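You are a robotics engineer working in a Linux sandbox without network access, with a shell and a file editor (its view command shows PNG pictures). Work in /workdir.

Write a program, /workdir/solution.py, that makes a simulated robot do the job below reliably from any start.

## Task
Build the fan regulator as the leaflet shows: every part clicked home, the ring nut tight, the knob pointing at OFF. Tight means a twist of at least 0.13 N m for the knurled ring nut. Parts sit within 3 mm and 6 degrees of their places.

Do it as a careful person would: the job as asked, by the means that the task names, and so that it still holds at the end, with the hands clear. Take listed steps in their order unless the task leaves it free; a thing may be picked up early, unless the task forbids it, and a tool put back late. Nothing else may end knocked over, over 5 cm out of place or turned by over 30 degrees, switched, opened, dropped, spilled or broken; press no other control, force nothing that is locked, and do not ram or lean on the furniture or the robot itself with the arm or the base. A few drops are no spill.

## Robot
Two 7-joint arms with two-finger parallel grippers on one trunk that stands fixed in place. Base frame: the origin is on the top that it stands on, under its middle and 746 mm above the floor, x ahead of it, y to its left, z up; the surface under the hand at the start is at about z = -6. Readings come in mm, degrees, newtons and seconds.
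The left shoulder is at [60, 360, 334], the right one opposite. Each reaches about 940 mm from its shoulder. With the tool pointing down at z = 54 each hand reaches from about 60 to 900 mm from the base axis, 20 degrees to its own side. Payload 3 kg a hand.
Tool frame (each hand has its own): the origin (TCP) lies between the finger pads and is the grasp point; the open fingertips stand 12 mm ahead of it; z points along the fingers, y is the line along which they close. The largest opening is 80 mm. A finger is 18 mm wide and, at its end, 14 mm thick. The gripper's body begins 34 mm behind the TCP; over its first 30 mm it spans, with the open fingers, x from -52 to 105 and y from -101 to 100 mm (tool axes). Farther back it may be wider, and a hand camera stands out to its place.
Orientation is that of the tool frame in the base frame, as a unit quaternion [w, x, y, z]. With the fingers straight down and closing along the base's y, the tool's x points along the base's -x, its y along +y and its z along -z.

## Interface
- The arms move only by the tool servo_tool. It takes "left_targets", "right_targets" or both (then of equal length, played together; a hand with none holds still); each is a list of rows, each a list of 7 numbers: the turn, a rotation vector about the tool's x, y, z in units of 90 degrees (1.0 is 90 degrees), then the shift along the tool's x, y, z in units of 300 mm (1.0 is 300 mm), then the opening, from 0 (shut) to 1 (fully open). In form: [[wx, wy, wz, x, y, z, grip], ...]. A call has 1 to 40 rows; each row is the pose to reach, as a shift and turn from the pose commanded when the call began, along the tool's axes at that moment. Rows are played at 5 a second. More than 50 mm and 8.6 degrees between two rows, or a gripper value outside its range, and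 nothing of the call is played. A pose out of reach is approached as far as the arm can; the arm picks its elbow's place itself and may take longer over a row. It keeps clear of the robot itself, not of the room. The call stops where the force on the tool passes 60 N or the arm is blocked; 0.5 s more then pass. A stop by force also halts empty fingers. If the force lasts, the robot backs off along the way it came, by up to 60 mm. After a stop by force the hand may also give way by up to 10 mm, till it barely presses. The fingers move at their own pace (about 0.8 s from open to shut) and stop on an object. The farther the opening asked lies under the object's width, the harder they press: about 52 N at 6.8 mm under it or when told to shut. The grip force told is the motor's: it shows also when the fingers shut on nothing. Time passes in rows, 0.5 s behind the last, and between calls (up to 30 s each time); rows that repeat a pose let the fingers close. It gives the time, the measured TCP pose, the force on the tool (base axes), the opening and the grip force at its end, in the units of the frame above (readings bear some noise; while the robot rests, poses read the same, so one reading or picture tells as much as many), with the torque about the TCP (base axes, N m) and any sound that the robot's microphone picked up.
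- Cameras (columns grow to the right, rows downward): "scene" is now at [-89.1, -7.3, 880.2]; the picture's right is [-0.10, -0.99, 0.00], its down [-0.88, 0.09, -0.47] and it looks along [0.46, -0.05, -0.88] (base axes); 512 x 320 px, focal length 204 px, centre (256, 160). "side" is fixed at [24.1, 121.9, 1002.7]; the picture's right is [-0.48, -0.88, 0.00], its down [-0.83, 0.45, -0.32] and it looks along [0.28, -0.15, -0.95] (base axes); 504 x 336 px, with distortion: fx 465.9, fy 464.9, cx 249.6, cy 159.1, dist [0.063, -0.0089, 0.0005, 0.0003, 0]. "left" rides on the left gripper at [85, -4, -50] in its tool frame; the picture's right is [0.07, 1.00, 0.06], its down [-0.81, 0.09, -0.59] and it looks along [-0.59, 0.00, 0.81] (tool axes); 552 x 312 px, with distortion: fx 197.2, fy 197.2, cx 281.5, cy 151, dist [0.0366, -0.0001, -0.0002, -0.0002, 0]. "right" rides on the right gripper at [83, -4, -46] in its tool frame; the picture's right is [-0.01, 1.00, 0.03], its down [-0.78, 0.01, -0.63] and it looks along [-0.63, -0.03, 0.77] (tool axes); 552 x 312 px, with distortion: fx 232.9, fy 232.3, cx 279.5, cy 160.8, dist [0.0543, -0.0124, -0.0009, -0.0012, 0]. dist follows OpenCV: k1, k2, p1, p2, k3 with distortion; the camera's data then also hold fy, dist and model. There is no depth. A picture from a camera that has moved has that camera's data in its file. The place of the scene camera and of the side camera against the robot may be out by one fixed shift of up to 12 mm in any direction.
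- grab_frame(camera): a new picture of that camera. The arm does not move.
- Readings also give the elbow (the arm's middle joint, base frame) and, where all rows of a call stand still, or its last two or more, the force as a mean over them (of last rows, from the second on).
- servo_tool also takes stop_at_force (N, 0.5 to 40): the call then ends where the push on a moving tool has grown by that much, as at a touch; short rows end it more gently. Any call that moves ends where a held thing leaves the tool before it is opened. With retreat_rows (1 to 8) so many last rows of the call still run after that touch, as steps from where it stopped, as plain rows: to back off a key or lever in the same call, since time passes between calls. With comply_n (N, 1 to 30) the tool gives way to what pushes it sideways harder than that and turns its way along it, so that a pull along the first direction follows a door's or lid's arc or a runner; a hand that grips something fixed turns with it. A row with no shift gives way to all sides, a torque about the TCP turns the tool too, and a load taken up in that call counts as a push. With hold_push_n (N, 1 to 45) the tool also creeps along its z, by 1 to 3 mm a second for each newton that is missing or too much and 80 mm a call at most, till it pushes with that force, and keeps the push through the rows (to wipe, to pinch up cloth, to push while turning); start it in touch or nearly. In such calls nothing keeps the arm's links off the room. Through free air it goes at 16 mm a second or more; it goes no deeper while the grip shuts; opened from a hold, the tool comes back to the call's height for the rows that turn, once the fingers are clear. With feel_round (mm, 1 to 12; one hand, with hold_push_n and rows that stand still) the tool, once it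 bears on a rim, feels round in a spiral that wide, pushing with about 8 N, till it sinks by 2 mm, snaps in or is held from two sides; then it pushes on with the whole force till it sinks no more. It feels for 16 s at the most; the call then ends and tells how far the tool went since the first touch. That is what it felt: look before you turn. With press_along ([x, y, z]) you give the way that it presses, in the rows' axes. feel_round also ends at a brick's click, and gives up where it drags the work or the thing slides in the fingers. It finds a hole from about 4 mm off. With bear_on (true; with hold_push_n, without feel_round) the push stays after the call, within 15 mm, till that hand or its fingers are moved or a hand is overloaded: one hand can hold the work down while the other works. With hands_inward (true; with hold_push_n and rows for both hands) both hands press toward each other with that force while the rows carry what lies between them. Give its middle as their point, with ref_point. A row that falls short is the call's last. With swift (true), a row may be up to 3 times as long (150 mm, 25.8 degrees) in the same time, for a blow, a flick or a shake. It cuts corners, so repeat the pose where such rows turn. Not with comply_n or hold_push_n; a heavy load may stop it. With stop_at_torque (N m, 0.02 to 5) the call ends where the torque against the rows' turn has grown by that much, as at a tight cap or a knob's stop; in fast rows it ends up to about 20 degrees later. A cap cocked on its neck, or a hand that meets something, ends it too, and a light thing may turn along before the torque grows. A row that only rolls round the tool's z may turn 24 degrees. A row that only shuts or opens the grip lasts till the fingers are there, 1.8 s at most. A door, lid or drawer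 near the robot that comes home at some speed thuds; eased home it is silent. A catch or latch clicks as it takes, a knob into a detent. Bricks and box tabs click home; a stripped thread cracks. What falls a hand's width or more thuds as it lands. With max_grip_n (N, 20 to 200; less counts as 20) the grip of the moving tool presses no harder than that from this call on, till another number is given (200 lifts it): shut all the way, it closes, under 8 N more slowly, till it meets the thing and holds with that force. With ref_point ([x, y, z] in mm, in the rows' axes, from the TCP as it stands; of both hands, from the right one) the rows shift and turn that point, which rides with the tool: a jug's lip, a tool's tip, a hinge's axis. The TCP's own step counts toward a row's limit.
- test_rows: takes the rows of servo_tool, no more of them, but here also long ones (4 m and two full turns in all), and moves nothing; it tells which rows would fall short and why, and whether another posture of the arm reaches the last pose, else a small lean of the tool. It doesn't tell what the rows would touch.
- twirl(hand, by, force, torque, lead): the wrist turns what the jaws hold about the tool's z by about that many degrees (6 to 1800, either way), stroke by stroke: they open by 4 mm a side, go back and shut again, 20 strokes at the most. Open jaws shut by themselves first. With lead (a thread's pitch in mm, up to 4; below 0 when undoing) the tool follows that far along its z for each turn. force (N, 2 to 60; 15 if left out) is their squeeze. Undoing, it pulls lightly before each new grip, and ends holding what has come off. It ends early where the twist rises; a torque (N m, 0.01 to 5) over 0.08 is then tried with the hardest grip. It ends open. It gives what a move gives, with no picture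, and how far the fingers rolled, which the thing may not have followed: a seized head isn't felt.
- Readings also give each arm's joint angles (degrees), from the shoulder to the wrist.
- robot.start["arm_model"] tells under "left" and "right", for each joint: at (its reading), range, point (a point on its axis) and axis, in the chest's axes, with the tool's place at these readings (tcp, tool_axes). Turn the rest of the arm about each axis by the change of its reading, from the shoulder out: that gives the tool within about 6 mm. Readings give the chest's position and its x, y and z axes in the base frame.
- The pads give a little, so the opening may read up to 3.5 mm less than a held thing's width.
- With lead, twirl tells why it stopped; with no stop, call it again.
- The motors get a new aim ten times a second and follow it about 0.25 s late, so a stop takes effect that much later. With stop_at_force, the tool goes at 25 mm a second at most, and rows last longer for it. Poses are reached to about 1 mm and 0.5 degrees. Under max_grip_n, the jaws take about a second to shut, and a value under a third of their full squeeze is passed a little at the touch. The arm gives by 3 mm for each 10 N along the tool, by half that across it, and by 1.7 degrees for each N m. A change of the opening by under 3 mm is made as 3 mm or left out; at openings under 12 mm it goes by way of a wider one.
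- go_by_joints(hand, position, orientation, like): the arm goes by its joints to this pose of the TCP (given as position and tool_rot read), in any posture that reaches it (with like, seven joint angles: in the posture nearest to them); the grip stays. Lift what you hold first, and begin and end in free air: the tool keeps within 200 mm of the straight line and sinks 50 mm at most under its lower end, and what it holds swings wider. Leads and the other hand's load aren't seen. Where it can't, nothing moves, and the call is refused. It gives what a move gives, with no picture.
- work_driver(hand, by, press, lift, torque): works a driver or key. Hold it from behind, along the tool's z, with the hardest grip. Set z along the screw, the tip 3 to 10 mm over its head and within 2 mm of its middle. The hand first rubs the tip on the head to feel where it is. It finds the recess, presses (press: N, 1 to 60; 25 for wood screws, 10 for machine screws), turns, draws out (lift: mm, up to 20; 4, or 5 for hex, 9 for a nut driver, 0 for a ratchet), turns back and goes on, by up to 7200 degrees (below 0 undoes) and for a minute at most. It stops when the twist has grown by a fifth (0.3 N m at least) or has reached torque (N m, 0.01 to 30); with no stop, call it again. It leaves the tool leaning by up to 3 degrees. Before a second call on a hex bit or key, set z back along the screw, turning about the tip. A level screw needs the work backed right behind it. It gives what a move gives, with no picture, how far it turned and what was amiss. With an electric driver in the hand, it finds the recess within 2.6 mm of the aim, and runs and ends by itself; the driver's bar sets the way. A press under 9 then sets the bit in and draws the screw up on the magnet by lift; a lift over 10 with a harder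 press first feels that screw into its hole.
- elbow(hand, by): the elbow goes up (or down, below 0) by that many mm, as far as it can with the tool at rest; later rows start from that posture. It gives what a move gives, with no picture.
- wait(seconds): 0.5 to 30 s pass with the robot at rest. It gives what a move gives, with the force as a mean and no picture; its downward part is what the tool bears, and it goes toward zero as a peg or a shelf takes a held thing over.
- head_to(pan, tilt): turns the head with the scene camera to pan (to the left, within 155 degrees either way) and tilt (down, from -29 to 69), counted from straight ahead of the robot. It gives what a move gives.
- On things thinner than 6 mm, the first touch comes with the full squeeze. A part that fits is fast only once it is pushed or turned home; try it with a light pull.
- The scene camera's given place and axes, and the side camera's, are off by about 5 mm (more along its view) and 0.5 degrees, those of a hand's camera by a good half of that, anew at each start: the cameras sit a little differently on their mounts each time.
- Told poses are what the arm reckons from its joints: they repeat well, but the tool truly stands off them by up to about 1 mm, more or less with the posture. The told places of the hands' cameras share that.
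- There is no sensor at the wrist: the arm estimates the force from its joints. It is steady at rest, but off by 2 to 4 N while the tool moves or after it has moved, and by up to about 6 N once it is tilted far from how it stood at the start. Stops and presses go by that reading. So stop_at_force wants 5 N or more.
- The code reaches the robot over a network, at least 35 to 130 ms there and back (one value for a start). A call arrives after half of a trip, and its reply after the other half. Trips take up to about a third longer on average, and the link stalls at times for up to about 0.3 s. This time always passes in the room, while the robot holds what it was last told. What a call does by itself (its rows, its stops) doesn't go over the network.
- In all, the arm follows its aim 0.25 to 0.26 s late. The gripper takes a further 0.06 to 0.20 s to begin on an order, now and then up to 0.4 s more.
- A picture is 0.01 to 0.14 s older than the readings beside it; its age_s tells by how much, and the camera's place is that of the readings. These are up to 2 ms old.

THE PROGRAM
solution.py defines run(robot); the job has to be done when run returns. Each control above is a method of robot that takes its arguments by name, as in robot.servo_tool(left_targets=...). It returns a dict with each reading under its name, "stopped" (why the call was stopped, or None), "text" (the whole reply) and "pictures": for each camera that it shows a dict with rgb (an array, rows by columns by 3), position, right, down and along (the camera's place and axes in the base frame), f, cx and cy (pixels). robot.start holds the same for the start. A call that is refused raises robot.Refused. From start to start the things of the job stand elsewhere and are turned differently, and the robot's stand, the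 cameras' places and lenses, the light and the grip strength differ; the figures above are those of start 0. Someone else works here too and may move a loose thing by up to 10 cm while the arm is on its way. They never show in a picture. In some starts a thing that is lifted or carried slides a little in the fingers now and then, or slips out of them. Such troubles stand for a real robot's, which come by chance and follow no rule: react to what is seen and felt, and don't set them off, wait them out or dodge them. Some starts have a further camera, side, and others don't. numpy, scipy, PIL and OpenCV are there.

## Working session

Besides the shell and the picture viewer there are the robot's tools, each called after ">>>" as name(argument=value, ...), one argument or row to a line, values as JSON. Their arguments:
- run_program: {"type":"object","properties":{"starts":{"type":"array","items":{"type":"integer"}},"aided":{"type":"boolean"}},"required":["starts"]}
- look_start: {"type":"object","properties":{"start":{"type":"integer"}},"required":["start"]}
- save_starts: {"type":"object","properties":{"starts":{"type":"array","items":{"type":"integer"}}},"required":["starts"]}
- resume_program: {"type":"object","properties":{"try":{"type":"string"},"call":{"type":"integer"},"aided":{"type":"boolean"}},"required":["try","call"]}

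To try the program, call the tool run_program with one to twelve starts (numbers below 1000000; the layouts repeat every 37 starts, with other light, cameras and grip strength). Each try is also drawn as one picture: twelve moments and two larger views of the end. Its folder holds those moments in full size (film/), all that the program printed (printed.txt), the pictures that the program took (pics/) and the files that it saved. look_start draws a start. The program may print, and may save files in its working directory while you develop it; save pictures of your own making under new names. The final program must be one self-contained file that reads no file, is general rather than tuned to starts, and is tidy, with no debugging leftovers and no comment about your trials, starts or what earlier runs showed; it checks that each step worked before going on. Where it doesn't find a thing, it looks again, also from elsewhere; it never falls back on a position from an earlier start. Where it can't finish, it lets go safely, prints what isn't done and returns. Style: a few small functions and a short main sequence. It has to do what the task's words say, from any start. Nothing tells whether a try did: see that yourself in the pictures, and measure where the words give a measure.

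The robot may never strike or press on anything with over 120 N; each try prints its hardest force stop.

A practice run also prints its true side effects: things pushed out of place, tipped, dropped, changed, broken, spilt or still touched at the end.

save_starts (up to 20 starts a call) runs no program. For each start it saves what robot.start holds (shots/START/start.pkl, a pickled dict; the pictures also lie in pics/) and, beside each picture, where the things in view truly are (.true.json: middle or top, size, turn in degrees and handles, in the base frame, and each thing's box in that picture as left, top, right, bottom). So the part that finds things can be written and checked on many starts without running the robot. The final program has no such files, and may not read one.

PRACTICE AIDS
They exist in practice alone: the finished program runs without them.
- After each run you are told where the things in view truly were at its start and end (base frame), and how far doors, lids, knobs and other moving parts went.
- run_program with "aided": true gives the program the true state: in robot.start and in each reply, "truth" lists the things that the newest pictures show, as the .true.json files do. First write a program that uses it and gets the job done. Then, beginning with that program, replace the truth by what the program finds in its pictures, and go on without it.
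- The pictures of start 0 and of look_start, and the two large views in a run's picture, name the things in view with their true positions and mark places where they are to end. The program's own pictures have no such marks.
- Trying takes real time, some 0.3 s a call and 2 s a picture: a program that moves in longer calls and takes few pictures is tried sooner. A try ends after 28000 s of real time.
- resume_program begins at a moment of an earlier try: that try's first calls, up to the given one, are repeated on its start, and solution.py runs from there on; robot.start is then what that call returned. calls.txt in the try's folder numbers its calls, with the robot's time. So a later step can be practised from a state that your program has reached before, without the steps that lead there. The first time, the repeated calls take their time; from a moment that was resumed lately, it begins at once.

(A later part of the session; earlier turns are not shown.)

```bash
cd /workdir/dev; cat c_kit.py d_move.py f_plan.py
```

```text
# ---------------------------------------------------------------- the kit
# Sizes are nominal; the kit's true scale is measured. The nest's frame has its origin on the
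# mat under the base's middle, x along the base to the robot's right and y toward the leaflet.

class Part:
    """A part's shape and colour, its seat in the nest's frame, and how much of its foot the fingers leave free."""

    def __init__(self, name, colour, shape, seat, free):
        self.name, self.colour, self.shape, self.free = name, colour, shape, free
        self.seat = np.array(seat, float)
        self.round = len(shape.corners[0]) == 48
        self.size = np.ptp(shape.corners[0], axis=0)
        self.middle = self.size[2] / 2 * Z


def block(width, depth, height):
    return Shape([(outline(width, depth), 0, height)], spacing=1.2)


POCKETS = [(-45, 10, 22), (-27, 12, 27), (0, 26, 30), (24, 8, 18), (36.5, 9, 32), (50, 10, 20)]
BOARD = Part("circuit board", "green", Shape(
    [(outline(116, 48, 2), 0, 6)],
    [(outline(w + 0.3, d + 0.3, x=x), 6) for x, w, d in POCKETS] + [(circle(4, x, 19), 6) for x in (-50, 50)],
    spacing=2), (0, 0, 12), 0)
SWITCH = Part("rotary switch", "brown", Shape(
    [(outline(26, 30), 0, 18), (circle(9), 18, 37), (circle(6), 37, 51)]), (0, 0, 14), 7.5)
LARGE = Part("large capacitor", "yellow", block(12, 27, 19), (-27, 0, 14), 6.5)
MEDIUM = Part("medium capacitor", "blue", block(10, 22, 17), (-45, 0, 14), 6.5)
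SMALL = Part("small capacitor", "red", block(8, 18, 15), (24, 0, 14), 5.5)
RESISTOR = Part("ceramic resistor", "white", block(9, 32, 16), (36.5, 0, 14), 5.5)
TERMINAL = Part("terminal block", "green", block(10, 20, 15), (50, 0, 14), 6.5)
COVER = Part("cover", "cream", Shape(
    [(outline(128, 58, 4), 0, 30), (circle(3.5, -20, -20), 30, 34)], [(circle(10.5), 30)],
    spacing=2), (0, 0, 8), 16)
DIAL = Part("dial plate", "maroon", Shape(
    [(outline(54, 54, 5), 0, 4)], [(circle(10), 4), (circle(4, -20, -20), 4)]), (0, 0, 38), 0.5)
NUT = Part("ring nut", "brass", Shape([(circle(23), 0, 7)], [(circle(9.5), 7)], spacing=1.2), (0, 0, 42), 1.2)
KNOB = Part("knob", "black", Shape([(circle(29.3), 0, 17)], [(outline(3, 12, y=7.3), 17.5)]), (0, 0, 52), 2)
PARTS = [BOARD, SWITCH, SMALL, MEDIUM, LARGE, TERMINAL, RESISTOR, COVER, DIAL, NUT, KNOB]

SIDES = list(itertools.product((1, -1), (1, -1)))
NEST = Shape([(outline(128, 58, 4), 0, 8), (outline(120.5, 51.5, 2), 8, 12)]
             + [(circle(3.5, x, 19), 12, 19.3) for x in (-50, 50)]
             + [(outline(32, 9.6, y=35.1 * v), 0, 6.2) for v in (1, -1)]
             + [(outline(9.6, 14.6, x=70.2 * u), 0, 6.2) for u in (1, -1)]
             + [(outline(9.6, 24.5, x=70.2 * u, y=27.65 * v), 0, 6.2) for u, v in SIDES]
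             + [(outline(24.6, 9.6, x=62.7 * u, y=35.1 * v), 0, 6.2) for u, v in SIDES], spacing=2.5)
MAT = Shape([(outline(700, 250, y=-10), -12, 0)], spacing=8)
RESTS = Shape([(outline(8, 56, x=-215 + x, y=40), 0, 12) for x in (-30, 30)]
              + [(outline(30, 30, x=285, y=52), 0, 12)], spacing=4)
TABLE = Shape([(outline(4000, 4000), -500, -12)], spacing=500)
LEAFLET = Shape([(outline(420, 297, y=148.5), -3, 0)], spacing=8)
LEAFLET_ROOM = Shape([(outline(440, 330, y=148.5), -160, 8)], spacing=500)
LEAFLET_LEAN = 62.0
STAND = Shape([(circle(196, 60, y), 0, 450) for y in (360, -360)]
              + [(outline(250, 215, x=25, y=y), -6, 2) for y in (360, -360)]
              + [(circle(120), -6, 20), (circle(80), 0, 900)], spacing=500)

# ---------------------------------------------------------------- moving about

def box_points(low, high, spacing):
    """Points over the surface of a box."""
    axes = [np.linspace(a, b, int(np.ceil((b - a) / spacing)) + 1) for a, b in zip(low, high)]
    points = np.stack(np.meshgrid(*axes), -1).reshape(-1, 3)
    return points[np.any((points == low) | (points == high), 1)]


FINGER_POINTS = np.vstack([box_points(c.min(0), c.max(0), 3.6) for c in FINGER.corners])
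BODY_POINTS = np.vstack([box_points([-24, -103, -60], [24, 103, -32], 12),
                         box_points([-34, -103, -100], [34, 103, -70], 30),
                         box_points([-52.5, -20, -80], [-24, 20, -45], 12),
                         *[np.c_[circle(124)[::2], np.full(12, z)] for z in range(-105, -300, -45)]])
CAMERA_POINTS = box_points([-24, -16, -28], [24, 16, 1], 10)


def hand_points(arm, tool, opening):
    return np.vstack([finger.outer(FINGER_POINTS) for finger in fingers(tool, opening)]
                     + [apply(tool, BODY_POINTS), apply(tool @ arm.mount, CAMERA_POINTS)])


def clearance(points, obstacles, enough=20.0):
    """The least distance from the points to the obstacles, up to what is enough."""
    for thing in obstacles:
        local = thing.inner(points)
        near = np.all((local > thing.shape.low - 2 * enough) & (local < thing.shape.high + 2 * enough), 1)
        if near.any():
            enough = min(enough, thing.shape.distance(local[near]).min() * thing.scale)
        if enough <= 0:
            break
    return enough


def raised(pose, height):
    return shift(max(height - pose[2, 3], 0) * Z) @ pose


def routes(arm, goal, obstacles):
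    """Clear ways to the goal: up, across and down, the shortest first."""
    hub = hand_pose([370, 200 * arm.sign, 0], -35 * arm.sign)
    for lift, stops in [(0, []), (40, []), (90, []), (90, [hub]), (200, []), (200, [hub]), (330, [hub])]:
        height = min(arm.position[2], goal[2, 3], 150) + lift
        corners = [raised(pose, height) for pose in [arm.pose, *stops, goal]]
        across = [pose for a, b in zip(corners, corners[1:]) for pose in arm.sweep(a, b)]
        if all(clearance(swept_points(arm, pose), obstacles) > 9 for pose in across[:-1]):
            yield through(arm.pose, [corners[0], *across, goal])


def swept_points(arm, tool):
    points = hand_points(arm, tool, max(arm.width, arm.opening))
    return np.vstack([points, apply(tool, arm.load.outer(arm.load.shape.edges[::3, :3]))]) if arm.load else points


def travel(arm, goal, obstacles, onward=()):
    """Takes the hand to the goal if it can get there and on through the onward poses."""
    for path in itertools.islice(routes(arm, goal, obstacles), 3):
        if arm.can_follow(path + through(goal, list(onward))):
            for first in range(0, len(path), 24):
                arm.raise_elbow()
                if arm.play(path[first:first + 24]):
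                    return False
            if not arm.is_at(goal, 1.5, 1):
                arm.wait()
            if not arm.is_at(goal): log("   travel missed", arm.side, goal[:3, 3], arm.position, arm.joints, arm.reply["stopped"])  # DEBUG
            return arm.is_at(goal)
    return False


PARKED = [0, -32, 0, 100, 0, 112, 0]


def unwind(arm):
    """Brings the arm back to its ordinary posture, high above everything."""
    arm.move(raised(arm.pose, 380))
    log("   UNWIND", arm.side, arm.position, arm.joints)  # DEBUG
    try:
        arm.note(arm.robot.go_by_joints(hand=arm.side, position=arm.forward(PARKED)[0][:3, 3].tolist(),
                                        orientation=[0, 0, 1, 0], like=PARKED))
    except arm.robot.Refused as refusal:
        raise Failed(f"the {arm.side} arm is stuck") from refusal


def park(arm, obstacles):
    home = arm.forward(PARKED)[0]
    if not arm.is_at(home, 10, 3) and not travel(arm, home, obstacles) or abs(arm.joints[2]) > 50:
        unwind(arm)


def viewpoint(arm, target, yaw, distance, obstacles):
    """An easy, clear pose from which the hand's camera sees the target, looking along about that yaw."""
    inward = unit(np.cross(target - arm.shoulder, Z))
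    options = []
    for lean, tilt, extra in itertools.product((0, -15, -30, -45, 15, 30), (0, 20), (0, 25, 60)):
        pose = shift(target) @ turn(lean * inward) @ hand_pose([0, 0, 0], yaw, tilt)
        sight = turn(-(34 + tilt / 3) * Y)[:3, 2]
        pose = pose @ shift(-arm.mount[:3, 3] - (distance + extra) * sight)
        options.append((arm.strain(pose) + abs(lean) / 100 + tilt / 100 + extra / 100, pose))
    for _, pose in sorted(options, key=lambda option: option[0]):
        eye = (pose @ arm.mount)[:3, 3]
        if (arm.strain(pose) < 1.5 and clearance(swept_points(arm, pose), obstacles) > 10
                and not any(thing.hides(eye, np.array([target + 0.15 * (eye - target)]))[0] for thing in obstacles)):
            return pose
    return None


def look_around(arm, target, distance, obstacles, angles=(-80, 0, 80)):
    """Pictures of the target from several sides."""
    middle = -25 * arm.sign
    if arm.sign * arm.joints[6] > middle:
        angles = angles[::-1]
    views = []
    for angle in angles:
        pose = viewpoint(arm, target, bearing(target - arm.shoulder) + middle + angle, distance, obstacles)
        if pose is not None and travel(arm, pose, obstacles):
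            views.append(arm.look())
    return views



# ---------------------------------------------------------------- planning grasps

TILT_RANGE = (-25, 50)
HOVER = 30.0
Grasp = collections.namedtuple("Grasp", "cost arm pose opening tilt stance across")
Move = collections.namedtuple("Move", "grasp target final")
PAD = np.array(list(itertools.product(np.arange(-8.5, 9), [0], np.arange(-5.5, 12))))
PAD_SHIFTS = np.array(list(itertools.product(np.arange(-16, 16.1, 0.4), [0], np.arange(-30, 4, 0.4))))


def closing_lines(part, thing):
    """The roughly level lines along which the jaws can close on the part."""
    x, y, z = thing.pose[:3, :3].T
    lines = [x, y, z]
    if part.round:
        level = unit(np.cross(z, Z)) if abs(z[2]) < 0.97 else x
        lines = [apply(turn(angle * z), level) for angle in range(0, 180, 15)] + [z]
    return [sign * line for line in lines for sign in (1, -1) if abs(line[2]) < 0.6]


def grasp_on(part, thing, hand, up, free):
    """The hand's pose with the pads as central as the fingertips allow, both here and where the part is set down."""
    corners, middle = thing.outer(part.shape.corners[0]), thing.outer(part.middle)
    places = middle + (PAD_SHIFTS - 3 * Z) @ hand[:3, :3].T
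    allowed = np.ones(len(places), bool)
    for normal, margin in [(Z, free[0]), (up, free[1])]:
        reach = abs(normal @ hand[:3, :3]) @ [9, 0, 12]
        allowed &= places @ normal - reach >= (corners @ normal).min() + margin
    pose = placed(hand, places[np.argmin(norm(PAD_SHIFTS, axis=1) + 1e3 * ~allowed)])
    pad = apply(pose, PAD + (np.ptp(corners @ hand[:3, 1]) / 2 - 0.7) * Y)
    return pose, np.sum(thing.distance(pad) < 0) * allowed.any()


def grasps(arm, part, thing):
    """Ways to hold the part, each with the tilt of the hand that sets it down and how it then stands.

    The stance is 1 for upright, 0 for on a side and -1 for upside down.
    """
    axes = thing.pose[:3, :3].T
    for closing, tilt in itertools.product(closing_lines(part, thing), (0, 15, -15, 32, *TILT_RANGE)):
        level = hand_pose([0, 0, 0], bearing(closing) - 90)
        hand = turn(swing(level[:3, 1], closing)) @ level @ turn(tilt * Y)
        width, height = np.ptp(thing.outer(part.shape.corners[0]) @ np.c_[closing, Z], axis=0)
        across = abs(closing @ axes[2]) < 0.5
        first = axes[2] if across else unit(Z - closing[2] * closing) if part.round else axes[0]
        for quarter in range(4):
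            face = apply(turn(90 * quarter * closing), first)
            wanted = bearing([-face @ hand[:3, 2], face @ hand[:3, 0]])
            reached, stance = np.clip(wanted, *TILT_RANGE), round(face @ axes[2])
            if width < 72 and abs(wanted - reached) < 16 and (stance > axes[2, 2] + 0.1 or face[2] > 0.7):
                up = hand[:3, :3] @ turn(-reached * Y)[:3, :3] @ -Z
                for rise, room in itertools.product({0, 3, 6, max(height - 7, 0)}, (16, 8)):
                    seating = stance == 1 and face[2] > 0.99
                    free = (min(0.8, part.free) + rise, part.free if seating else 0.8)
                    pose, area = grasp_on(part, thing, hand, up, free)
                    if area >= 25:
                        cost = abs(tilt) / 60 + 20 / area + rise / 10 + 4 / room + abs(closing[2]) - 4 * stance
                        yield Grasp(cost, arm, pose, min(width + room, 80), reached, stance, across)


def is_clear(arm, pose, opening, obstacles, margin=2.5):
    """Whether the hand fits at the pose; the fingertips may come closer to things than the rest of it."""
    points = hand_points(arm, pose, opening)
    tips = apply(inv(pose), points)[:, 2] > 0
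    return clearance(points[tips], obstacles, 1) > 0.2 and clearance(points[~tips], obstacles, 2 * margin) > margin


def can_reach(arm, pose, opening, obstacles):
    return (is_clear(arm, pose, opening, obstacles)
            and max(arm.strain(pose), arm.strain(shift(HOVER * Z) @ pose)) < np.inf)


def seats(bench, part, thing, grasp):
    """Where the part goes in the regulator if this grasp can put it there, and the cost of that."""
    held = inv(grasp.pose) @ thing.pose
    squarely = abs(held[1, 1]) > 0.99 or part.round or part is DIAL
    if thing.pose[2, 2] > 0.99 and squarely and abs(grasp.tilt) < (40 if part in (BOARD, DIAL) else 6):
        seat = grasp.arm.nest.frame(part.seat)
        if part is NUT:
            seat = placed(hand_pose([0, 0, 0], bearing(seat[:3, 3] - grasp.arm.shoulder)) @ held, seat[:3, 3])
        pose = seat @ inv(held)
        others = bench.obstacles(without=part, assembly=False)
        if can_reach(grasp.arm, pose, grasp.opening, others):
            yield grasp.arm.strain(shift(HOVER * Z) @ pose) - 3, Move(grasp, seat, True)


def stages(bench, part, arm):
    """Free, flat places, with a yaw at which the hand can tilt both ways there: the easiest first."""
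    others = bench.obstacles(without=part)
    room = norm(part.shape.high - part.shape.low) / 2 + 22
    ring = np.c_[np.vstack([circle(2 * room), circle(room)]), np.full(48, 4)]
    for spot, yaw in arm.stages:
        spot = np.r_[spot, bench.floor(spot)]
        poses = [hand_pose(spot + 16 * Z, yaw, tilt) for tilt in TILT_RANGE]
        if (np.ptp([bench.floor(point) for point in spot + 0.8 * ring[:24:3]]) < 1
                and clearance(spot + ring, others, 4) > 3
                and all(is_clear(arm, pose, 50, others) for pose in poses)):
            yield spot, yaw


def easy_stages(arm):
    """Places and yaws between the arms, by how easily the arm tilts the hand there."""
    options = []
    for x, y, yaw in itertools.product(range(200, 441, 40), range(-200, 201, 40), range(0, 360, 30)):
        cost = abs(y) / 400 + abs(x - 300) / 400
        for tilt in TILT_RANGE:
            cost += arm.strain(hand_pose([x, y, 30], yaw, tilt)) if cost < 1.5 else 0
        options.append((cost, (x, y), yaw))
    return [option[1:] for option in sorted(options) if option[0] < 1.5]


def set_downs(bench, part, thing, grasp, places):
    """Where this grasp can set the part down so that the next one is easier."""
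    held = inv(grasp.pose) @ thing.pose
    for (spot, yaw), twist in itertools.product(places, [0] if grasp.across else [90, -90]):
        there = thing.at(hand_pose(spot, yaw + twist, grasp.tilt) @ held)
        middle = there.corners().mean(0)
        target = shift(spot - [middle[0], middle[1], there.corners()[:, 2].min()]) @ there.pose
        if can_reach(grasp.arm, target @ inv(held), grasp.opening, bench.obstacles(without=part)):
            yield grasp.arm.strain(target @ inv(held)), Move(grasp, target, False)
            return


def moves(bench, part, thing):
    """Ways to bring the part a step nearer to its seat, the best first."""
    options = []
    for arm in bench.arms:
        places = list(itertools.islice(stages(bench, part, arm), 5))
        obstacles, taken = bench.obstacles(without=part) + [thing], set()
        for grasp in sorted(grasps(arm, part, thing), key=lambda grasp: grasp.cost):
            kind = grasp.pose[:3, :3].tobytes(), grasp.stance
            if kind not in taken and can_reach(arm, grasp.pose, grasp.opening, obstacles):
                taken.add(kind)
                strain = arm.strain(shift(HOVER * Z) @ grasp.pose) + 0.5 * (arm is not bench.active)
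                options += [(grasp.cost + strain + cost, move) for cost, move in
                            [*seats(bench, part, thing, grasp), *set_downs(bench, part, thing, grasp, places)]]
    log("   options", len(options), [round(float(o[0]), 2) for o in sorted(options, key=lambda option: option[0])[:4]])  # DEBUG
    return [move for _, move in sorted(options, key=lambda option: option[0])]
```

```bash
cd /workdir/dev; cat dbg.py e7.py; cat mk.sh lg.sh
```

```text
import pickle,time,traceback,os
np.set_printoptions(suppress=True,linewidth=200,precision=2)
LOG=[]; TAG=['']; TRUTH={}
_logf=open('log.txt','w')
def log(*a): print(*a,file=_logf,flush=True)
def _look(arm):
    r=arm.robot.grab_frame(camera=arm.side); p=dict(r['pictures'][arm.side])
    v=View(p,camera_pose(p)@inv(arm.told_mount),arm); v.index=len(LOG); v.truth=r.get('truth')
    TRUTH.update({t['name']:t for t in v.truth or []})
    LOG.append(dict(tag=TAG[0],side=arm.side,pic=p,tool=v.tool,width=arm.width,told=arm.told_mount,mount=arm.mount,truth=r.get('truth'),q=arm.joints,t=arm.reply['t']))
    return v
Arm.look=_look
def dump(): pickle.dump(LOG,open('shots.pkl','wb'))
TNAME={'cover':'regulator cover','ring nut':'knurled ring nut','knob':'regulator knob'}
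def tru(part): return TRUTH.get(TNAME.get(part.name,part.name))
def brief(t): return t and [t[k] for k in ('centre','yaw','tilt','foot_top_z')]
class Spy:
    def __init__(s,robot): s._r=robot; s.start=robot.start; s.Refused=robot.Refused; s.n=0; s.f=open('spy.txt','w')
    def __getattr__(s,name):
        def call(**kw):
            s.n+=1; r=getattr(s._r,name)(**kw)
            side=kw.get('hand') or ('left' if 'left_targets' in kw else 'right')
            if name not in ('grab_frame','test_rows'):
                extra={k:v for k,v in r.items() if not k.startswith(('left','right','chest','head')) and k not in ('text','pictures','truth','t','stopped')}
                print(s.n,'t%.0f'%r['t'],name,side[0],{k:(len(v) if 'targets' in k else v) for k,v in kw.items() if k!='hand'},*[r[side+k] for k in ('_position','_contact_force','_moment','_width','_grip_force')],np.round(r[side+'_joint angles']).astype(int).tolist(),r['stopped'] or '',extra or '',file=s.f,flush=True)
            return r
        return call
def run(robot):
    TRUTH.update({t['name']:t for t in robot.start.get('truth') or []}); t0=time.time()
    try: run2(Spy(robot))
    except Exception: log(traceback.format_exc()); print('EXC')
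    finally: dump(); log('real %.0f cpu %.0f pics %d'%(time.time()-t0,time.process_time(),len(LOG)))
class Bench:
    def __init__(self, robot):
        self.arms=[Arm(robot,'left'),Arm(robot,'right')]; self.active=None; self.loose={}; self.fitted=[]
    def obstacles(self, without=None, assembly=True):
        built=[self.nest]+[Thing(p.shape,self.nest.frame(p.seat),self.nest.scale) for p in self.fitted]
        return self.fixtures+[t for p,t in self.loose.items() if p is not without]+built*assembly
    def floor(self, point):
        x,y,_=self.nest.inner([point[0],point[1],0])
        return self.nest.position[2]-12*self.nest.scale*(abs(x)>350 or abs(y+10)>125)
    def use(self, arm):
        if self.active not in (None,arm): park(self.active,self.obstacles())
        self.active=arm
def truth_thing(p,s):
    t=tru(p); P=shift(t['centre'])@turn(t['yaw']*Z)
    if t['tilt']>45: P=P@turn(90*Y)
    return Thing(p.shape,P@shift(0,0,-(p.shape.high[2])*s/2),s)
def save(robot,B):
    d=dict(mount=[a.mount for a in B.arms],nest=[(a.nest.pose,a.nest.scale) for a in B.arms],T=TRUTH,fitted=[p.name for p in B.fitted],active=B.arms.index(B.active),opening=[a.opening for a in B.arms],load=[a.load and a.load.pose for a in B.arms])
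    pickle.dump(d,open(f'state{robot.n}.pkl','wb')); log('STATE',robot.n)
def setup(robot):
    import sys; sys.path.insert(0,'/workdir/dev'); import tru as TR; n=int(os.getcwd().split('start')[-1])
    now=robot.start; st=None
    if 'arm_model' not in now or now['t']>1:
        run,call=open('/workdir/dev/resume.txt').read().split(); st=pickle.load(open(f'/workdir/runs/{run}/state{call}.pkl','rb')); robot.start=TR.start(n); robot.n=int(call); TRUTH.update(st['T'])
    T=TRUTH; T.update({**TR.truth(n),**T})
    B=Bench(robot)
    b=T['regulator base']; s=b['size'][0]/128
    N=shift(*b['centre'][:2],b['foot_top_z'][0])@turn(b['yaw']*Z); l=T['fan regulator leaflet']
    fixt=lambda N,s:[Thing(x,N,s) for x in (TABLE,MAT,RESTS)]+[Thing(STAND,np.eye(4)),Thing(LEAFLET_ROOM,shift(*l['centre'][:2],l['foot_top_z'][0])@turn(l['yaw']*Z)@shift(0,-96,0)@turn(LEAFLET_LEAN*X))]
    B.nest=Thing(NEST,N,s); B.fixtures=fixt(N,s); B.loose={p:truth_thing(p,s) for p in PARTS}
    for i,a in enumerate(B.arms):
        a.stages=easy_stages(a)
        if st:
            a.note(now); a.mount=st['mount'][i]; a.nest=Thing(NEST,*st['nest'][i]); a.opening=st['opening'][i]; a.load_pose=st['load'][i]
        else: a.move(raised(a.pose,350)); park(a,[])
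    if st:
        B.active=B.arms[st['active']]; B.fitted=[p for p in PARTS if p.name in st['fitted']]
        for p in B.fitted: del B.loose[p]
    else:
      for a in B.arms[::-1]:
        TAG[0]='nest'; vs=[]; B.use(a); obs=B.obstacles()
        for yaw,tilt,at in ((0,0,(-60,0,220)),(60,35,(0,0,75)),(-90,35,(0,0,75))):
            if travel(a,hand_pose(N[:3,3],bearing(N[:3,3]-a.shoulder)+a.sign*yaw,tilt)@shift(-np.array(at)),obs): vs.append(a.look())
        vs+=look_around(a,N[:3,3]+8*Z,135,obs,(-120,-40,40,120))
        a.nest,q=fit(Thing(NEST,N,s),vs,[5,5,5,0,0,2,.03,5,3,5,.4,.4,.4],(16,8,5,3,2,1.5,1.5))
        log(a.side,len(vs),q,a.nest.position,rotvec_of(a.nest.pose),a.nest.scale,s,a.mount[:3,3]-a.told_mount[:3,3])
    B.nest=B.arms[0].nest; B.fixtures=fixt(B.nest.pose,B.nest.scale)
    return B
def settle(a,goal):
    for _ in range(4):
        if a.is_at(goal,0.7,0.5): break
        a.move(goal)
def locate(B,p):
    s=B.nest.scale; th=truth_thing(p,s); c=th.outer(p.middle)
    a=min(B.arms,key=lambda a:0.1*(a is not B.active)+norm(c-a.shoulder)/2000); B.use(a); a.opening=80
    vs=look_around(a,c,110 if p.size[0]<40 else 135,B.obstacles(),(-50,50))
    th=truth_thing(p,s)
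    th,q=fit(th,vs,[2,2,2,0,0,0 if p is NUT else 3],(3,2,1.5,1.5)); log(' locate',a.side,len(vs),'q%.2f'%q,th.outer(p.shape.high[2]/2*Z),brief(tru(p)),round(th.corners()[:,2].min()-B.floor(c),2))
    if p not in (BOARD,DIAL): th=th.at(shift((B.floor(c)-th.corners()[:,2].min())*Z)@th.pose)
    B.loose[p]=th; return th
def pick(B,p,th,mv):
    g=mv.grasp; a=g.arm; B.use(a); a.opening=g.opening
    if not travel(a,shift(HOVER*Z)@g.pose,B.obstacles(),[g.pose]): return False
    a.look(); a.move(g.pose,10); settle(a,g.pose); a.set_opening(0)
    held=inv(a.pose)@th.pose; held=shift(-Thing(p.shape,held,th.scale).outer(p.middle)[1]*Y)@held
    a.load=th.at(held); log(' picked',a.side,'tilt %.0f'%angle_between(a.pose[:3,2],-Z),round(g.tilt),g.stance,mv.final,a.width,round(g.opening,1),a.force); del B.loose[p]
    a.move(shift(HOVER*Z)@a.pose,15); v=a.look(); tool,v.tool=v.tool,np.eye(4)
    for sl in ([.5,.1,.5,.3,1,.3],):
        h,q=fit(a.load,[v],sl,(3,2,1.5,1.5)); log('   in hand q%.2f'%q,h.position-a.load.position,rotvec_of(h.pose@inv(held)))
    a.load=h; return True
def release(a):
    a.set_opening(a.width+9); a.load=None; a.move(shift(45*Z)@a.pose,15)
def insert(robot,B,p,mv):
    a=mv.grasp.arm; goal=mv.target@inv(a.load.pose); lead={COVER:62,DIAL:32,NUT:28,KNOB:18}.get(p,12)
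    log(travel(a,shift((lead+15)*Z)@goal,B.obstacles()))
    if p is not BOARD:
        host=BOARD if COVER not in B.fitted else COVER
        v=a.look(); h0=Thing(host.shape,a.nest.frame(host.seat),a.nest.scale); h,q=fit(h0,[v],[2,2,0,0,0,1],(6,3,2,1.5,1.5),[a.load.at(a.pose@a.load.pose)]+[Thing(f.shape,a.nest.frame(f.seat),a.nest.scale) for f in B.fitted if f.seat[2]>host.seat[2]])
        log('  host q%.2f'%q,h.position-h0.position,rotvec_of(h.pose@inv(h0.pose))); mv=mv._replace(target=h.pose@inv(h0.pose)@mv.target); goal=mv.target@inv(a.load.pose)
    a.move(shift(lead*Z)@goal,10); settle(a,shift(lead*Z)@goal); a.look(); save(robot,B)
    off=lambda:(inv(mv.target)@a.pose@a.load.pose)[:3,3]
    a.move(shift(-8*Z)@goal,2.5,stop_at_force=6); a.look(); log('  touch',off(),a.force,a.reply.get('heard'),brief(tru(p)))
    if p is NUT:
        for i in range(4):
            a.note(robot.twirl(hand=a.side,by=1800,force=30,torque=0.2,lead=1.0)); log([l for l in a.reply['text'].split('\n') if not l.startswith(('left','right','chest','head'))],off()); a.look(); log(brief(tru(p)))
            if a.reply['stopped']: break
    else:
        if off()[2]>2.8:
            a.play([a.pose]*5,hold_push_n=10,feel_round=3); a.look(); log('  feel',off(),a.force,[l for l in a.reply['text'].split('\n') if not l.startswith(('left','right','chest','head'))],brief(tru(p)))
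        tr=[]
        while a.force[2]<44 and not a.reply.get('heard') and off()[2]>-12:
            a.move(shift(-2.5*Z)@a.pose,1.5); tr.append('%.1f/%.0f'%(off()[2],a.force[2]))
        log('   push',*tr,off(),a.reply.get('heard') or '')
        for _ in range(4):
            if a.force[2]>7: a.move(shift(0.3*(a.force[2]-3)*Z)@a.pose,2); a.reply.get('heard') and log('   relax',a.reply.get('heard'))
    release(a); a.look(); log('  after',brief(tru(p)),brief(TRUTH['regulator base'])); B.fitted.append(p)
def run2(robot):
    B=setup(robot)
    for p in PARTS:
        TAG[0]=p.name; log(p.name)
        if p is SMALL: continue
        for attempt in range(4):
            if p in B.fitted: break
            save(robot,B); th=locate(B,p)
            for mv in moves(B,p,th)[:5]:
                if pick(B,p,th,mv): break
            else: raise Failed('no move')
            a=mv.grasp.arm
            if mv.final: insert(robot,B,p,mv); continue
            goal=mv.target@inv(a.load.pose)
            log(travel(a,shift(HOVER*Z)@goal,B.obstacles(),[goal])); a.move(goal,8); log('  set down',a.position-goal[:3,3],a.force,a.joints)
            release(a); a.look(); log('  now',brief(tru(p)),mv.target[:3,3])
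    park(B.active,B.obstacles())
#!/bin/bash
cd /workdir/dev; cat "$@" > /workdir/solution.py
#!/bin/bash
cat /workdir/runs/$1*/log.txt | grep -v -E "^True|options" | sed 's/\.0\([],]\)/\1/g; s/  */ /g; s/; the commanded pose[a-z ]*//; s/\[ /[/g' | cut -c1-${2:-260}
```

```bash
cd /workdir/dev; cat util.py fake.py smoke.py v2.py mont.py tru.py; ./lg.sh 016 | head -120 | cut -c1-200
```

```text
import pickle,glob,types,numpy as np,cv2
np.set_printoptions(suppress=True,linewidth=200,precision=2)
from mont import mont,load
def views_of(S,View,told=True):
    arms={}
    out=[]
    for s in S:
        a=arms.setdefault(s['side'],types.SimpleNamespace(side=s['side'],mount=s['told'],told_mount=s['told'],width=80))
        if not told: a.mount=s['mount']
        a.width=s['width']; v=View(s['pic'],s['tool'],a); v.tag=s['tag']; v.truth=s.get('truth'); out.append(v)
    return out,arms
def rect(v,T,w,h,res):
    xs,ys=np.meshgrid(np.arange(-w/2,w/2,res),np.arange(h/2,-h/2,-res))
    P=np.stack([xs,ys,0*xs],-1)@T[:3,:3].T+T[:3,3]
    uv=v.project(P).astype(np.float32)
    return np.clip(cv2.remap(v.rgb,uv[...,0],uv[...,1],cv2.INTER_CUBIC),0,255).astype(np.uint8)
def grid(im,w,h,res,step=10):
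    im=im.copy()
    for x in np.arange(-(w//2//step)*step,w/2,step):
        for y in np.arange(-(h//2//step)*step,h/2,step):
            cv2.drawMarker(im,(int(round((x+w/2)/res)),int(round((h/2-y)/res))),(255,0,255) if x or y else (255,255,0),cv2.MARKER_CROSS,5)
    return im
def gam(x,g=0.6): return (255*(np.clip(x,0,255)/255.)**g).astype(np.uint8)
def overlay(M,v,thing,half=60,scale=4,others=(),g=0.7,hh=None):
    hh=hh or half
    e,o=thing.shape.seen_edges(thing.inner(v.camera[:3,3])); P=thing.outer(e[:,:3]); ok=M.in_sight(v,P,others)
    c=v.project(thing.outer((thing.shape.low+thing.shape.high)/2)); c=np.round(c)-[half,hh]
    A=np.array([[scale,0,-c[0]*scale],[0,scale,-c[1]*scale]],float)
    im=gam(cv2.warpAffine(v.rgb,A,(int(2*half*scale),int(2*hh*scale)),flags=cv2.INTER_CUBIC),g)
    for p in (v.project(P[ok])-c)*scale: cv2.circle(im,(int(round(p[0])),int(round(p[1]))),1 if scale>3 else 0,(255,0,255),-1)
    return im[::-1,::-1].copy()
def module(*files):
    m=types.ModuleType('m'); src=''.join(open('/workdir/dev/'+f).read() for f in files); open('/tmp/mod.py','w').write(src); exec(compile(src,'/tmp/mod.py','exec'),m.__dict__); return m
from util import *
import tru as TR
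def arms_of(M,s=3):
    r=types.SimpleNamespace(start=TR.start(s))
    return M.Arm(r,'left'),M.Arm(r,'right')
"""kinematic stand-in for the robot, to catch coding errors"""
import sys,os,copy
sys.path.insert(0,'/workdir/dev')
from util import *
import tru as TR
from scipy.spatial.transform import Rotation as Ro
K=module('a_core.py')
class Fake:
    class Refused(Exception): pass
    def __init__(s,n):
        s.start=TR.start(n); s.start['truth']=list(TR.truth(n).values()); s.r=dict(s.start)
        s.a={k:K.Arm(s,k) for k in ('left','right')}
    def set(s,side,P,w=None):
        s.a[side].pose=P; x,y,z,ww=Ro.from_matrix(P[:3,:3]).as_quat(); s.r=dict(s.r)
        s.r[side+'_position']=P[:3,3].round(2).tolist(); s.r[side+'_tool_rot']=[ww,x,y,z]; q=s.a[side].posture(P)
        if q is not None: s.r[side+'_joint angles']=q.tolist()
        if w is not None: s.r[side+'_width']=w
        return s.r
    def servo_tool(s,**kw):
        side='left' if 'left_targets' in kw else 'right'; rows=np.array(kw[side+'_targets']); P0=s.a[side].pose; last=P0
        assert 1<=len(rows)<=40
        for r in rows:
            P=P0@K.shift(r[3:6]*300)@K.turn(r[:3]*90); d=np.linalg.inv(last)@P; last=P
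            assert np.linalg.norm(d[:3,3])<50 and np.linalg.norm(K.rotvec_of(d))<8.6,(d,)
        s.r['t']+=len(rows)*.2+.5
        return s.set(side,P,rows[-1,6]*80)
    def test_rows(s,**kw): return dict(text='every row is in reach')
    def grab_frame(s,camera):
        p=dict(s.start['pictures'][camera]); C=s.a[camera].pose@s.a[camera].mount
        p.update(position=C[:3,3],right=C[:3,0],down=C[:3,1],along=C[:3,2]); return dict(pictures={camera:p},truth=s.start['truth'])
    def __getattr__(s,n): return lambda **kw: s.r
if __name__=='__main__':
    n=int(sys.argv[1]); os.makedirs(f'/tmp/smoke_start{n}',exist_ok=True); os.chdir(f'/tmp/smoke_start{n}')
    m={}; exec(compile(open('/workdir/solution.py').read(),'/workdir/solution.py','exec'),m); m['fit']=lambda th,*a,**k:(th,0.9); m['run'](Fake(n)); os.system('tail -n %s log.txt'%(sys.argv[2:] or [8])[0])
from util import *
import sys
S=load(sys.argv[1]); tags=sys.argv[2].split(',')
ims=[gam(s['pic']['rgb'],0.75) for i,s in enumerate(S) if s['tag'] in tags or str(i) in tags]
print([i for i,s in enumerate(S) if s['tag'] in tags or str(i) in tags])
mont(ims,int(sys.argv[3]),flip=True,scale=float(sys.argv[4]))
import pickle,numpy as np,cv2,sys
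def load(run): 
    import glob
    return pickle.load(open(glob.glob(f'/workdir/runs/{run}*/shots.pkl')[0],'rb'))
def mont(ims,cols,fn='m.png',scale=1,flip=False):
    ims=[cv2.resize(i[::-1,::-1] if flip else i,None,fx=scale,fy=scale,interpolation=cv2.INTER_CUBIC) for i in ims]
    h=max(i.shape[0] for i in ims); w=max(i.shape[1] for i in ims)
    ims=[np.pad(i,((0,h-i.shape[0]),(0,w-i.shape[1]),(0,0))) for i in ims]
    while len(ims)%cols: ims.append(ims[0]*0)
    cv2.imwrite('/workdir/dev/'+fn,np.vstack([np.hstack(ims[i:i+cols]) for i in range(0,len(ims),cols)])[...,::-1])
import json,glob,pickle,numpy as np
def truth(s):
    out={}
    for f in sorted(glob.glob(f'/workdir/shots/{s}/pics/*.true.json')):
        for t in json.load(open(f))['things']:
            k=t['name']
            if 'plug' in k: k=k+str(t['centre'])
            out[k]=t
    return out
def start(s): return pickle.load(open(f'/workdir/shots/{s}/start.pkl','rb'))
circuit board
rotary switch
small capacitor
medium capacitor
STATE 164
 locate right 2 q0.57 [317.95 -99.65 9.43] [[318, -99, 9], -39, 90, [5, 14]] -0.29
 picked right tilt 0 0 0 False 14.8 31.6 [0.6 0.8 1.1]
 in hand q0.65 [-0.04 0. -0.04] [-0.01 -0.23 0.01]
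 set down [0.13 0.37 0.44] [-0.4 1.3 1.3] [64.4 33. -2.4 125.9 3.6 20.8 -180.6]
 now [[320, 120, 9], 149, 90, [5, 14]] [326.76 116.1 9.72]
STATE 186
 locate right 2 q0.57 [319.86 120.55 9.05] [[320, 120, 9], 149, 90, [5, 14]] -0.67
 picked right tilt 0 0 0 False 14.8 31.6 [-0.1 -0.2 0.1]
 in hand q0.59 [0.07 0.04 0.06] [0.01 0.11 0.06]
 set down [0.09 -0.05 0.14] [-4.4 -3.1 13.7] [39.8 35.3 18.8 124.7 -27.9 23.5 -158.8]
 now [[319, 120, 9], -23, 90, [5, 14]] [313.24 123.9 9.72]
STATE 208
 locate right 2 q0.66 [319.93 119.81 9.32] [[319, 120, 9], -23, 90, [5, 14]] -0.4
 picked right tilt 25 50 1 False 19.2 36.2 [-1.9 1.1 0.8]
 in hand q0.82 [0.2 -0. 0.46] [-0.03 0.7 0.02]
 set down [0.36 -1.24 0.47] [-1.1 1.3 0.7] [74.2 51. -5.3 91.8 -32.4 75.8 -31.1]
 now [[358, 122, 12], 120, 180, [5, 20]] [358.99 121.75 6.32]
STATE 227
 locate right 2 q0.34 [357.89 122.31 11.51] [[358, 122, 12], 120, 180, [5, 20]] 1.79
 picked right tilt 50 -25 1 False 19.2 36.2 [-2.6 1.6 -0.7]
 in hand q0.09 [-0.01 0. -0.01] [-0. -0.01 0. ]
 set down [0.26 0.21 0.43] [-0.5 0.9 -0.4] [34.9 36.4 21.2 122.8 26.5 28.4 -121.5]
 now [[323, 118, 9], -32, 90, [5, 14]] [321.75 118.99 6.32]
large capacitor
STATE 250
 locate left 2 q0.66 [296.65 292.3 10.4 ] [[297, 293, 10], -106, 90, [5, 16]] -0.24
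 picked left tilt 50 -25 1 False 23.9 40.8 [-0.3 0.6 0.1]
 in hand q0.93 [0.42 -0. 0.27] [-0.03 0.64 0.01]
 set down [-0.33 0.45 0.08] [-1.1 -0.2 0.1] [45.6 36.3 14. 118.4 19.7 41.7 -138.8]
 now [[281, -120, 13], -1, 180, [5, 22]] [282.26 -120. 6.56]
STATE 272
 locate left 2 q0.31 [280.87 -121.35 11.62] [[281, -120, 13], -1, 180, [5, 22]] 0.99
 picked left tilt 25 50 1 False 23.9 40.8 [-0.7 0.1 0. ]
 in hand q0.48 [-0.31 0. -0.36] [-0.03 0.52 0.04]
 set down [-0.24 0.82 0.75] [1.1 -0.5 0.4] [111.1 40.6 -35.1 127.4 -67.4 29.4 -32.5]
 now [[275, -119, 10], -111, 90, [5, 16]] [277.74 -120. 6.56]
STATE 292
 locate left 2 q0.18 [275.5 -119.88 8.96] [[275, -119, 10], -111, 90, [5, 16]] -1.68
 picked left tilt 0 0 0 False 26.8 40.8 [-0.6 -0.7 -0.1]
 in hand q0.13 [0.1 -0.01 0.22] [-0.01 -0.02 0.01]
 set down [-0.78 -0.37 1.38] [0.2 -0.5 4.1] [38.1 34.8 23.5 127.4 -33.1 24. -91.3]
 now [[289, -121, 10], 41, 90, [5, 16]] [288.72 -120. 10.64]
STATE 314
 locate left 2 q0.17 [288.36 -119.98 10.72] [[289, -121, 10], 41, 90, [5, 16]] 0.08
 picked left tilt 0 0 0 False 27.3 40.8 [-0.6 0.1 -0.3]
 in hand q0.18 [-0.01 -0.01 0.12] [-0.01 0.07 -0.01]
 set down [0.26 -0.17 -0.11] [0.2 -0.6 0.5] [44.7 33.4 17.4 128.1 -26.7 21.7 -95.4]
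 now [[280, -120, 10], 19, 90, [5, 16]] [271.28 -120. 10.64]
terminal block
STATE 337
 locate right 2 q0.55 [466.97 -367.83 -2.03] [[467, -367, -2], -140, 90, [-6, 3]] -0.73
 picked right tilt 0 0 0 False 13.8 29.8 [-1.2 0.8 0.3]
 in hand q0.40 [-0.07 -0. -0.05] [-0.02 0.02 0.01]
 set down [0.97 0.83 8.74] [-4.6 -6.8 24.3] [31.9 36.4 26.4 123.8 -34.5 27.2 -154.7]
 now [[321, 122, 18], 140, 90, [14, 23]] [314.04 123.44 9.72]
STATE 363
 locate right 2 q0.59 [321.02 121.82 17.48] [[321, 122, 18], 140, 90, [14, 23]] 7.76
 picked right tilt 0 0 0 False 14.8 29.8 [0.3 0.7 1.8]
 in hand q0.13 [-0.05 -0. -0.07] [-0. 0.01 0. ]
 set down [0.33 0.45 0.48] [-1.5 0.8 2.2] [31.3 37.9 26.6 123.4 -37. 26.6 -153.8]
 now [[321, 122, 18], 136, 90, [14, 23]] [314.04 123.44 9.72]
STATE 383
 locate right 2 q0.29 [321.1 121.64 18.55] [[321, 122, 18], 136, 90, [14, 23]] 8.83
 picked right tilt 0 0 0 False 14.8 29.8 [-0.5 0.1 1.5]
 in hand q0.36 [-0.12 0. -0.18] [0. 0.13 -0. ]
 set down [-0.04 0.02 0.08] [-0.8 0.1 2.9] [30.6 38. 27.4 123.5 -39.4 26.7 -150.8]
 now [[320, 120, 18], -87, 90, [14, 23]] [314.04 123.44 9.72]
STATE 404
 locate right 2 q0.17 [319.62 120.03 17.94] [[320, 120, 18], -87, 90, [14, 23]] 8.22
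 picked right tilt 0 0 0 False 23.7 29.8 [-1. 1.1 -0.2]
 in hand q0.17 [0.09 0. 0.14] [0. -0.06 0. ]
 set down [-0.36 0.14 -0.04] [-0.6 -0.2 0.8] [28.7 38.7 29.2 123.2 -41. 27.6 -150.6]
 now [[320, 119, 18], -84, 90, [14, 23]] [314.04 123.44 9.72]
ceramic resistor
STATE 425
 locate right 2 q0.69 [287.13 -17.89 9.38] [[287, -17, 9], -24, 90, [5, 13]] 0.12
 picked right tilt 0 0 0 False 13.5 22.7 [-0.6 0.5 -1. ]
 in hand q0.73 [-0.26 -0.07 0.02] [0. -0.18 -0.17]
 set down [0.89 3.25 16.38] [-3.9 -4.2 40. ] [21.6 39.4 36.5 123. -46. 31.3 -147.9]
 now [[320, 123, 27], 47, 90, [23, 31]] [326.36 116.33 9.26]
STATE 449
 locate right 2 q0.23 [318.74 122.34 27.49] [[320, 123, 27], 47, 90, [23, 31]] 18.23
 picked left tilt 25 50 1 False 18.7 45.4 [-1. -1.1 -0.5]
 in hand q0.45 [-0.15 -0. -0.17] [-0. 0.2 0. ]
 set down [-1.36 -2.57 11.12] [-2.8 6.4 32.6] [84.1 33.2 -6.5 126.5 -82.8 46.7 -26.7]
 now [[243, 31, 12], -162, 0, [5, 19]] [278.1 -120. 6.2]
STATE 474
 locate left 2 q0.64 [242.73 30.86 11.98] [[243, 31, 12], -162, 0, [5, 19]] -0.49
 picked left tilt 0 0 1 True 28.6 45.4 [-0.7 -0.6 -0.4]
 in hand q0.76 [0.1 -0. 0.67] [0. -0.77 -0. ]
 host q0.87 [0.19 0.23 0. ] [0. 0. 0.6]
STATE 493
 touch [0.73 0.19 0.39] [0. -1.1 1.4] None [[356, -41, 26], -83, 1, [19, 34]]
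 push 0.2/8 0.1/13 -0.6/15 [0.87 0.2 -0.62] snap
 after [[356, -41, 25], -83, 0, [18, 33]] [[352, -8, 14], -84, 0, [5, 23]]
cover
STATE 503
 locate right 2 q0.81 [380.75 -181.46 20.61] [[380, -181, 21], 16, 0, [5, 37]] -0.13
 picked right tilt 0 0 1 True 53.0 69.2 [-1.9 0.9 0.3]
 in hand q0.82 [-0.26 -0.06 0.34] [-0.09 0.03 0.04]
 host q0.72 [0.87 -0.65 0. ] [0. 0. 0.21]
STATE 526
 touch [-0.44 -0.11 -0.32] [-0.2 -0.1 1. ] snap [[352, -8, 28], -84, 0, [12, 44]]
 push [-0.44 -0.11 -0.32] snap
 after [[352, -8, 28], -84, 0, [12, 44]] [[352, -8, 14], -84, 0, [5, 23]]
dial plate
STATE 531
 locate right 2 q0.69 [422.67 -267.44 16.96] [[422, -267, 18], -12, 0, [16, 19]] 9.99
 picked right tilt 0 0 1 True 49.1 65.6 [-2.7 0.6 -0.3]
 in hand q0.70 [-0.6 -0.01 -0.13] [-0.11 0.37 0.05]
 host q0.84 [0.68 -0.77 0. ] [0. 0. 0.12]
STATE 552
 touch [-0.02 0.08 0.6 ] [-0.6 2. 1.6] None [[352, -8, 43], -84, 0, [41, 45]]
 push 0.5/6 0.4/15 0.4/19 0.3/27 0.3/33 0.1/40 0.0/46 [-0.83 0.42 0. ] 
 after [[353, -8, 43], -84, 0, [41, 44]] [[353, -7, 14], -84, 0, [5, 23]]
```

```bash
cd /workdir/dev; python v2.py 016 "ring nut,knob" 4 0.9; ls /workdir/runs/016_start0 /workdir/runs/016_start0/film
```

```text
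[94, 95, 96, 97, 98, 99, 100, 101, 102, 103, 104, 105, 106, 107, 108, 109, 110, 111, 112]
/workdir/runs/016_start0:
calls.txt
film
film.png
log.txt
pics
printed.txt
shots.pkl
solution.py
spy.txt
state164.pkl
state186.pkl
state208.pkl
state227.pkl
state250.pkl
state272.pkl
state292.pkl
state314.pkl
state337.pkl
state363.pkl
state383.pkl
state404.pkl
state425.pkl
state449.pkl
state474.pkl
state493.pkl
state503.pkl
state526.pkl
state531.pkl
state552.pkl
state566.pkl
state588.pkl
state599.pkl
state619.pkl

/workdir/runs/016_start0/film:
00_0s.png
01_39s.png
02_84s.png
03_106s.png
04_155s.png
05_222s.png
06_311s.png
07_430s.png
08_596s.png
09_698s.png
10_850s.png
11_1005s.png
```

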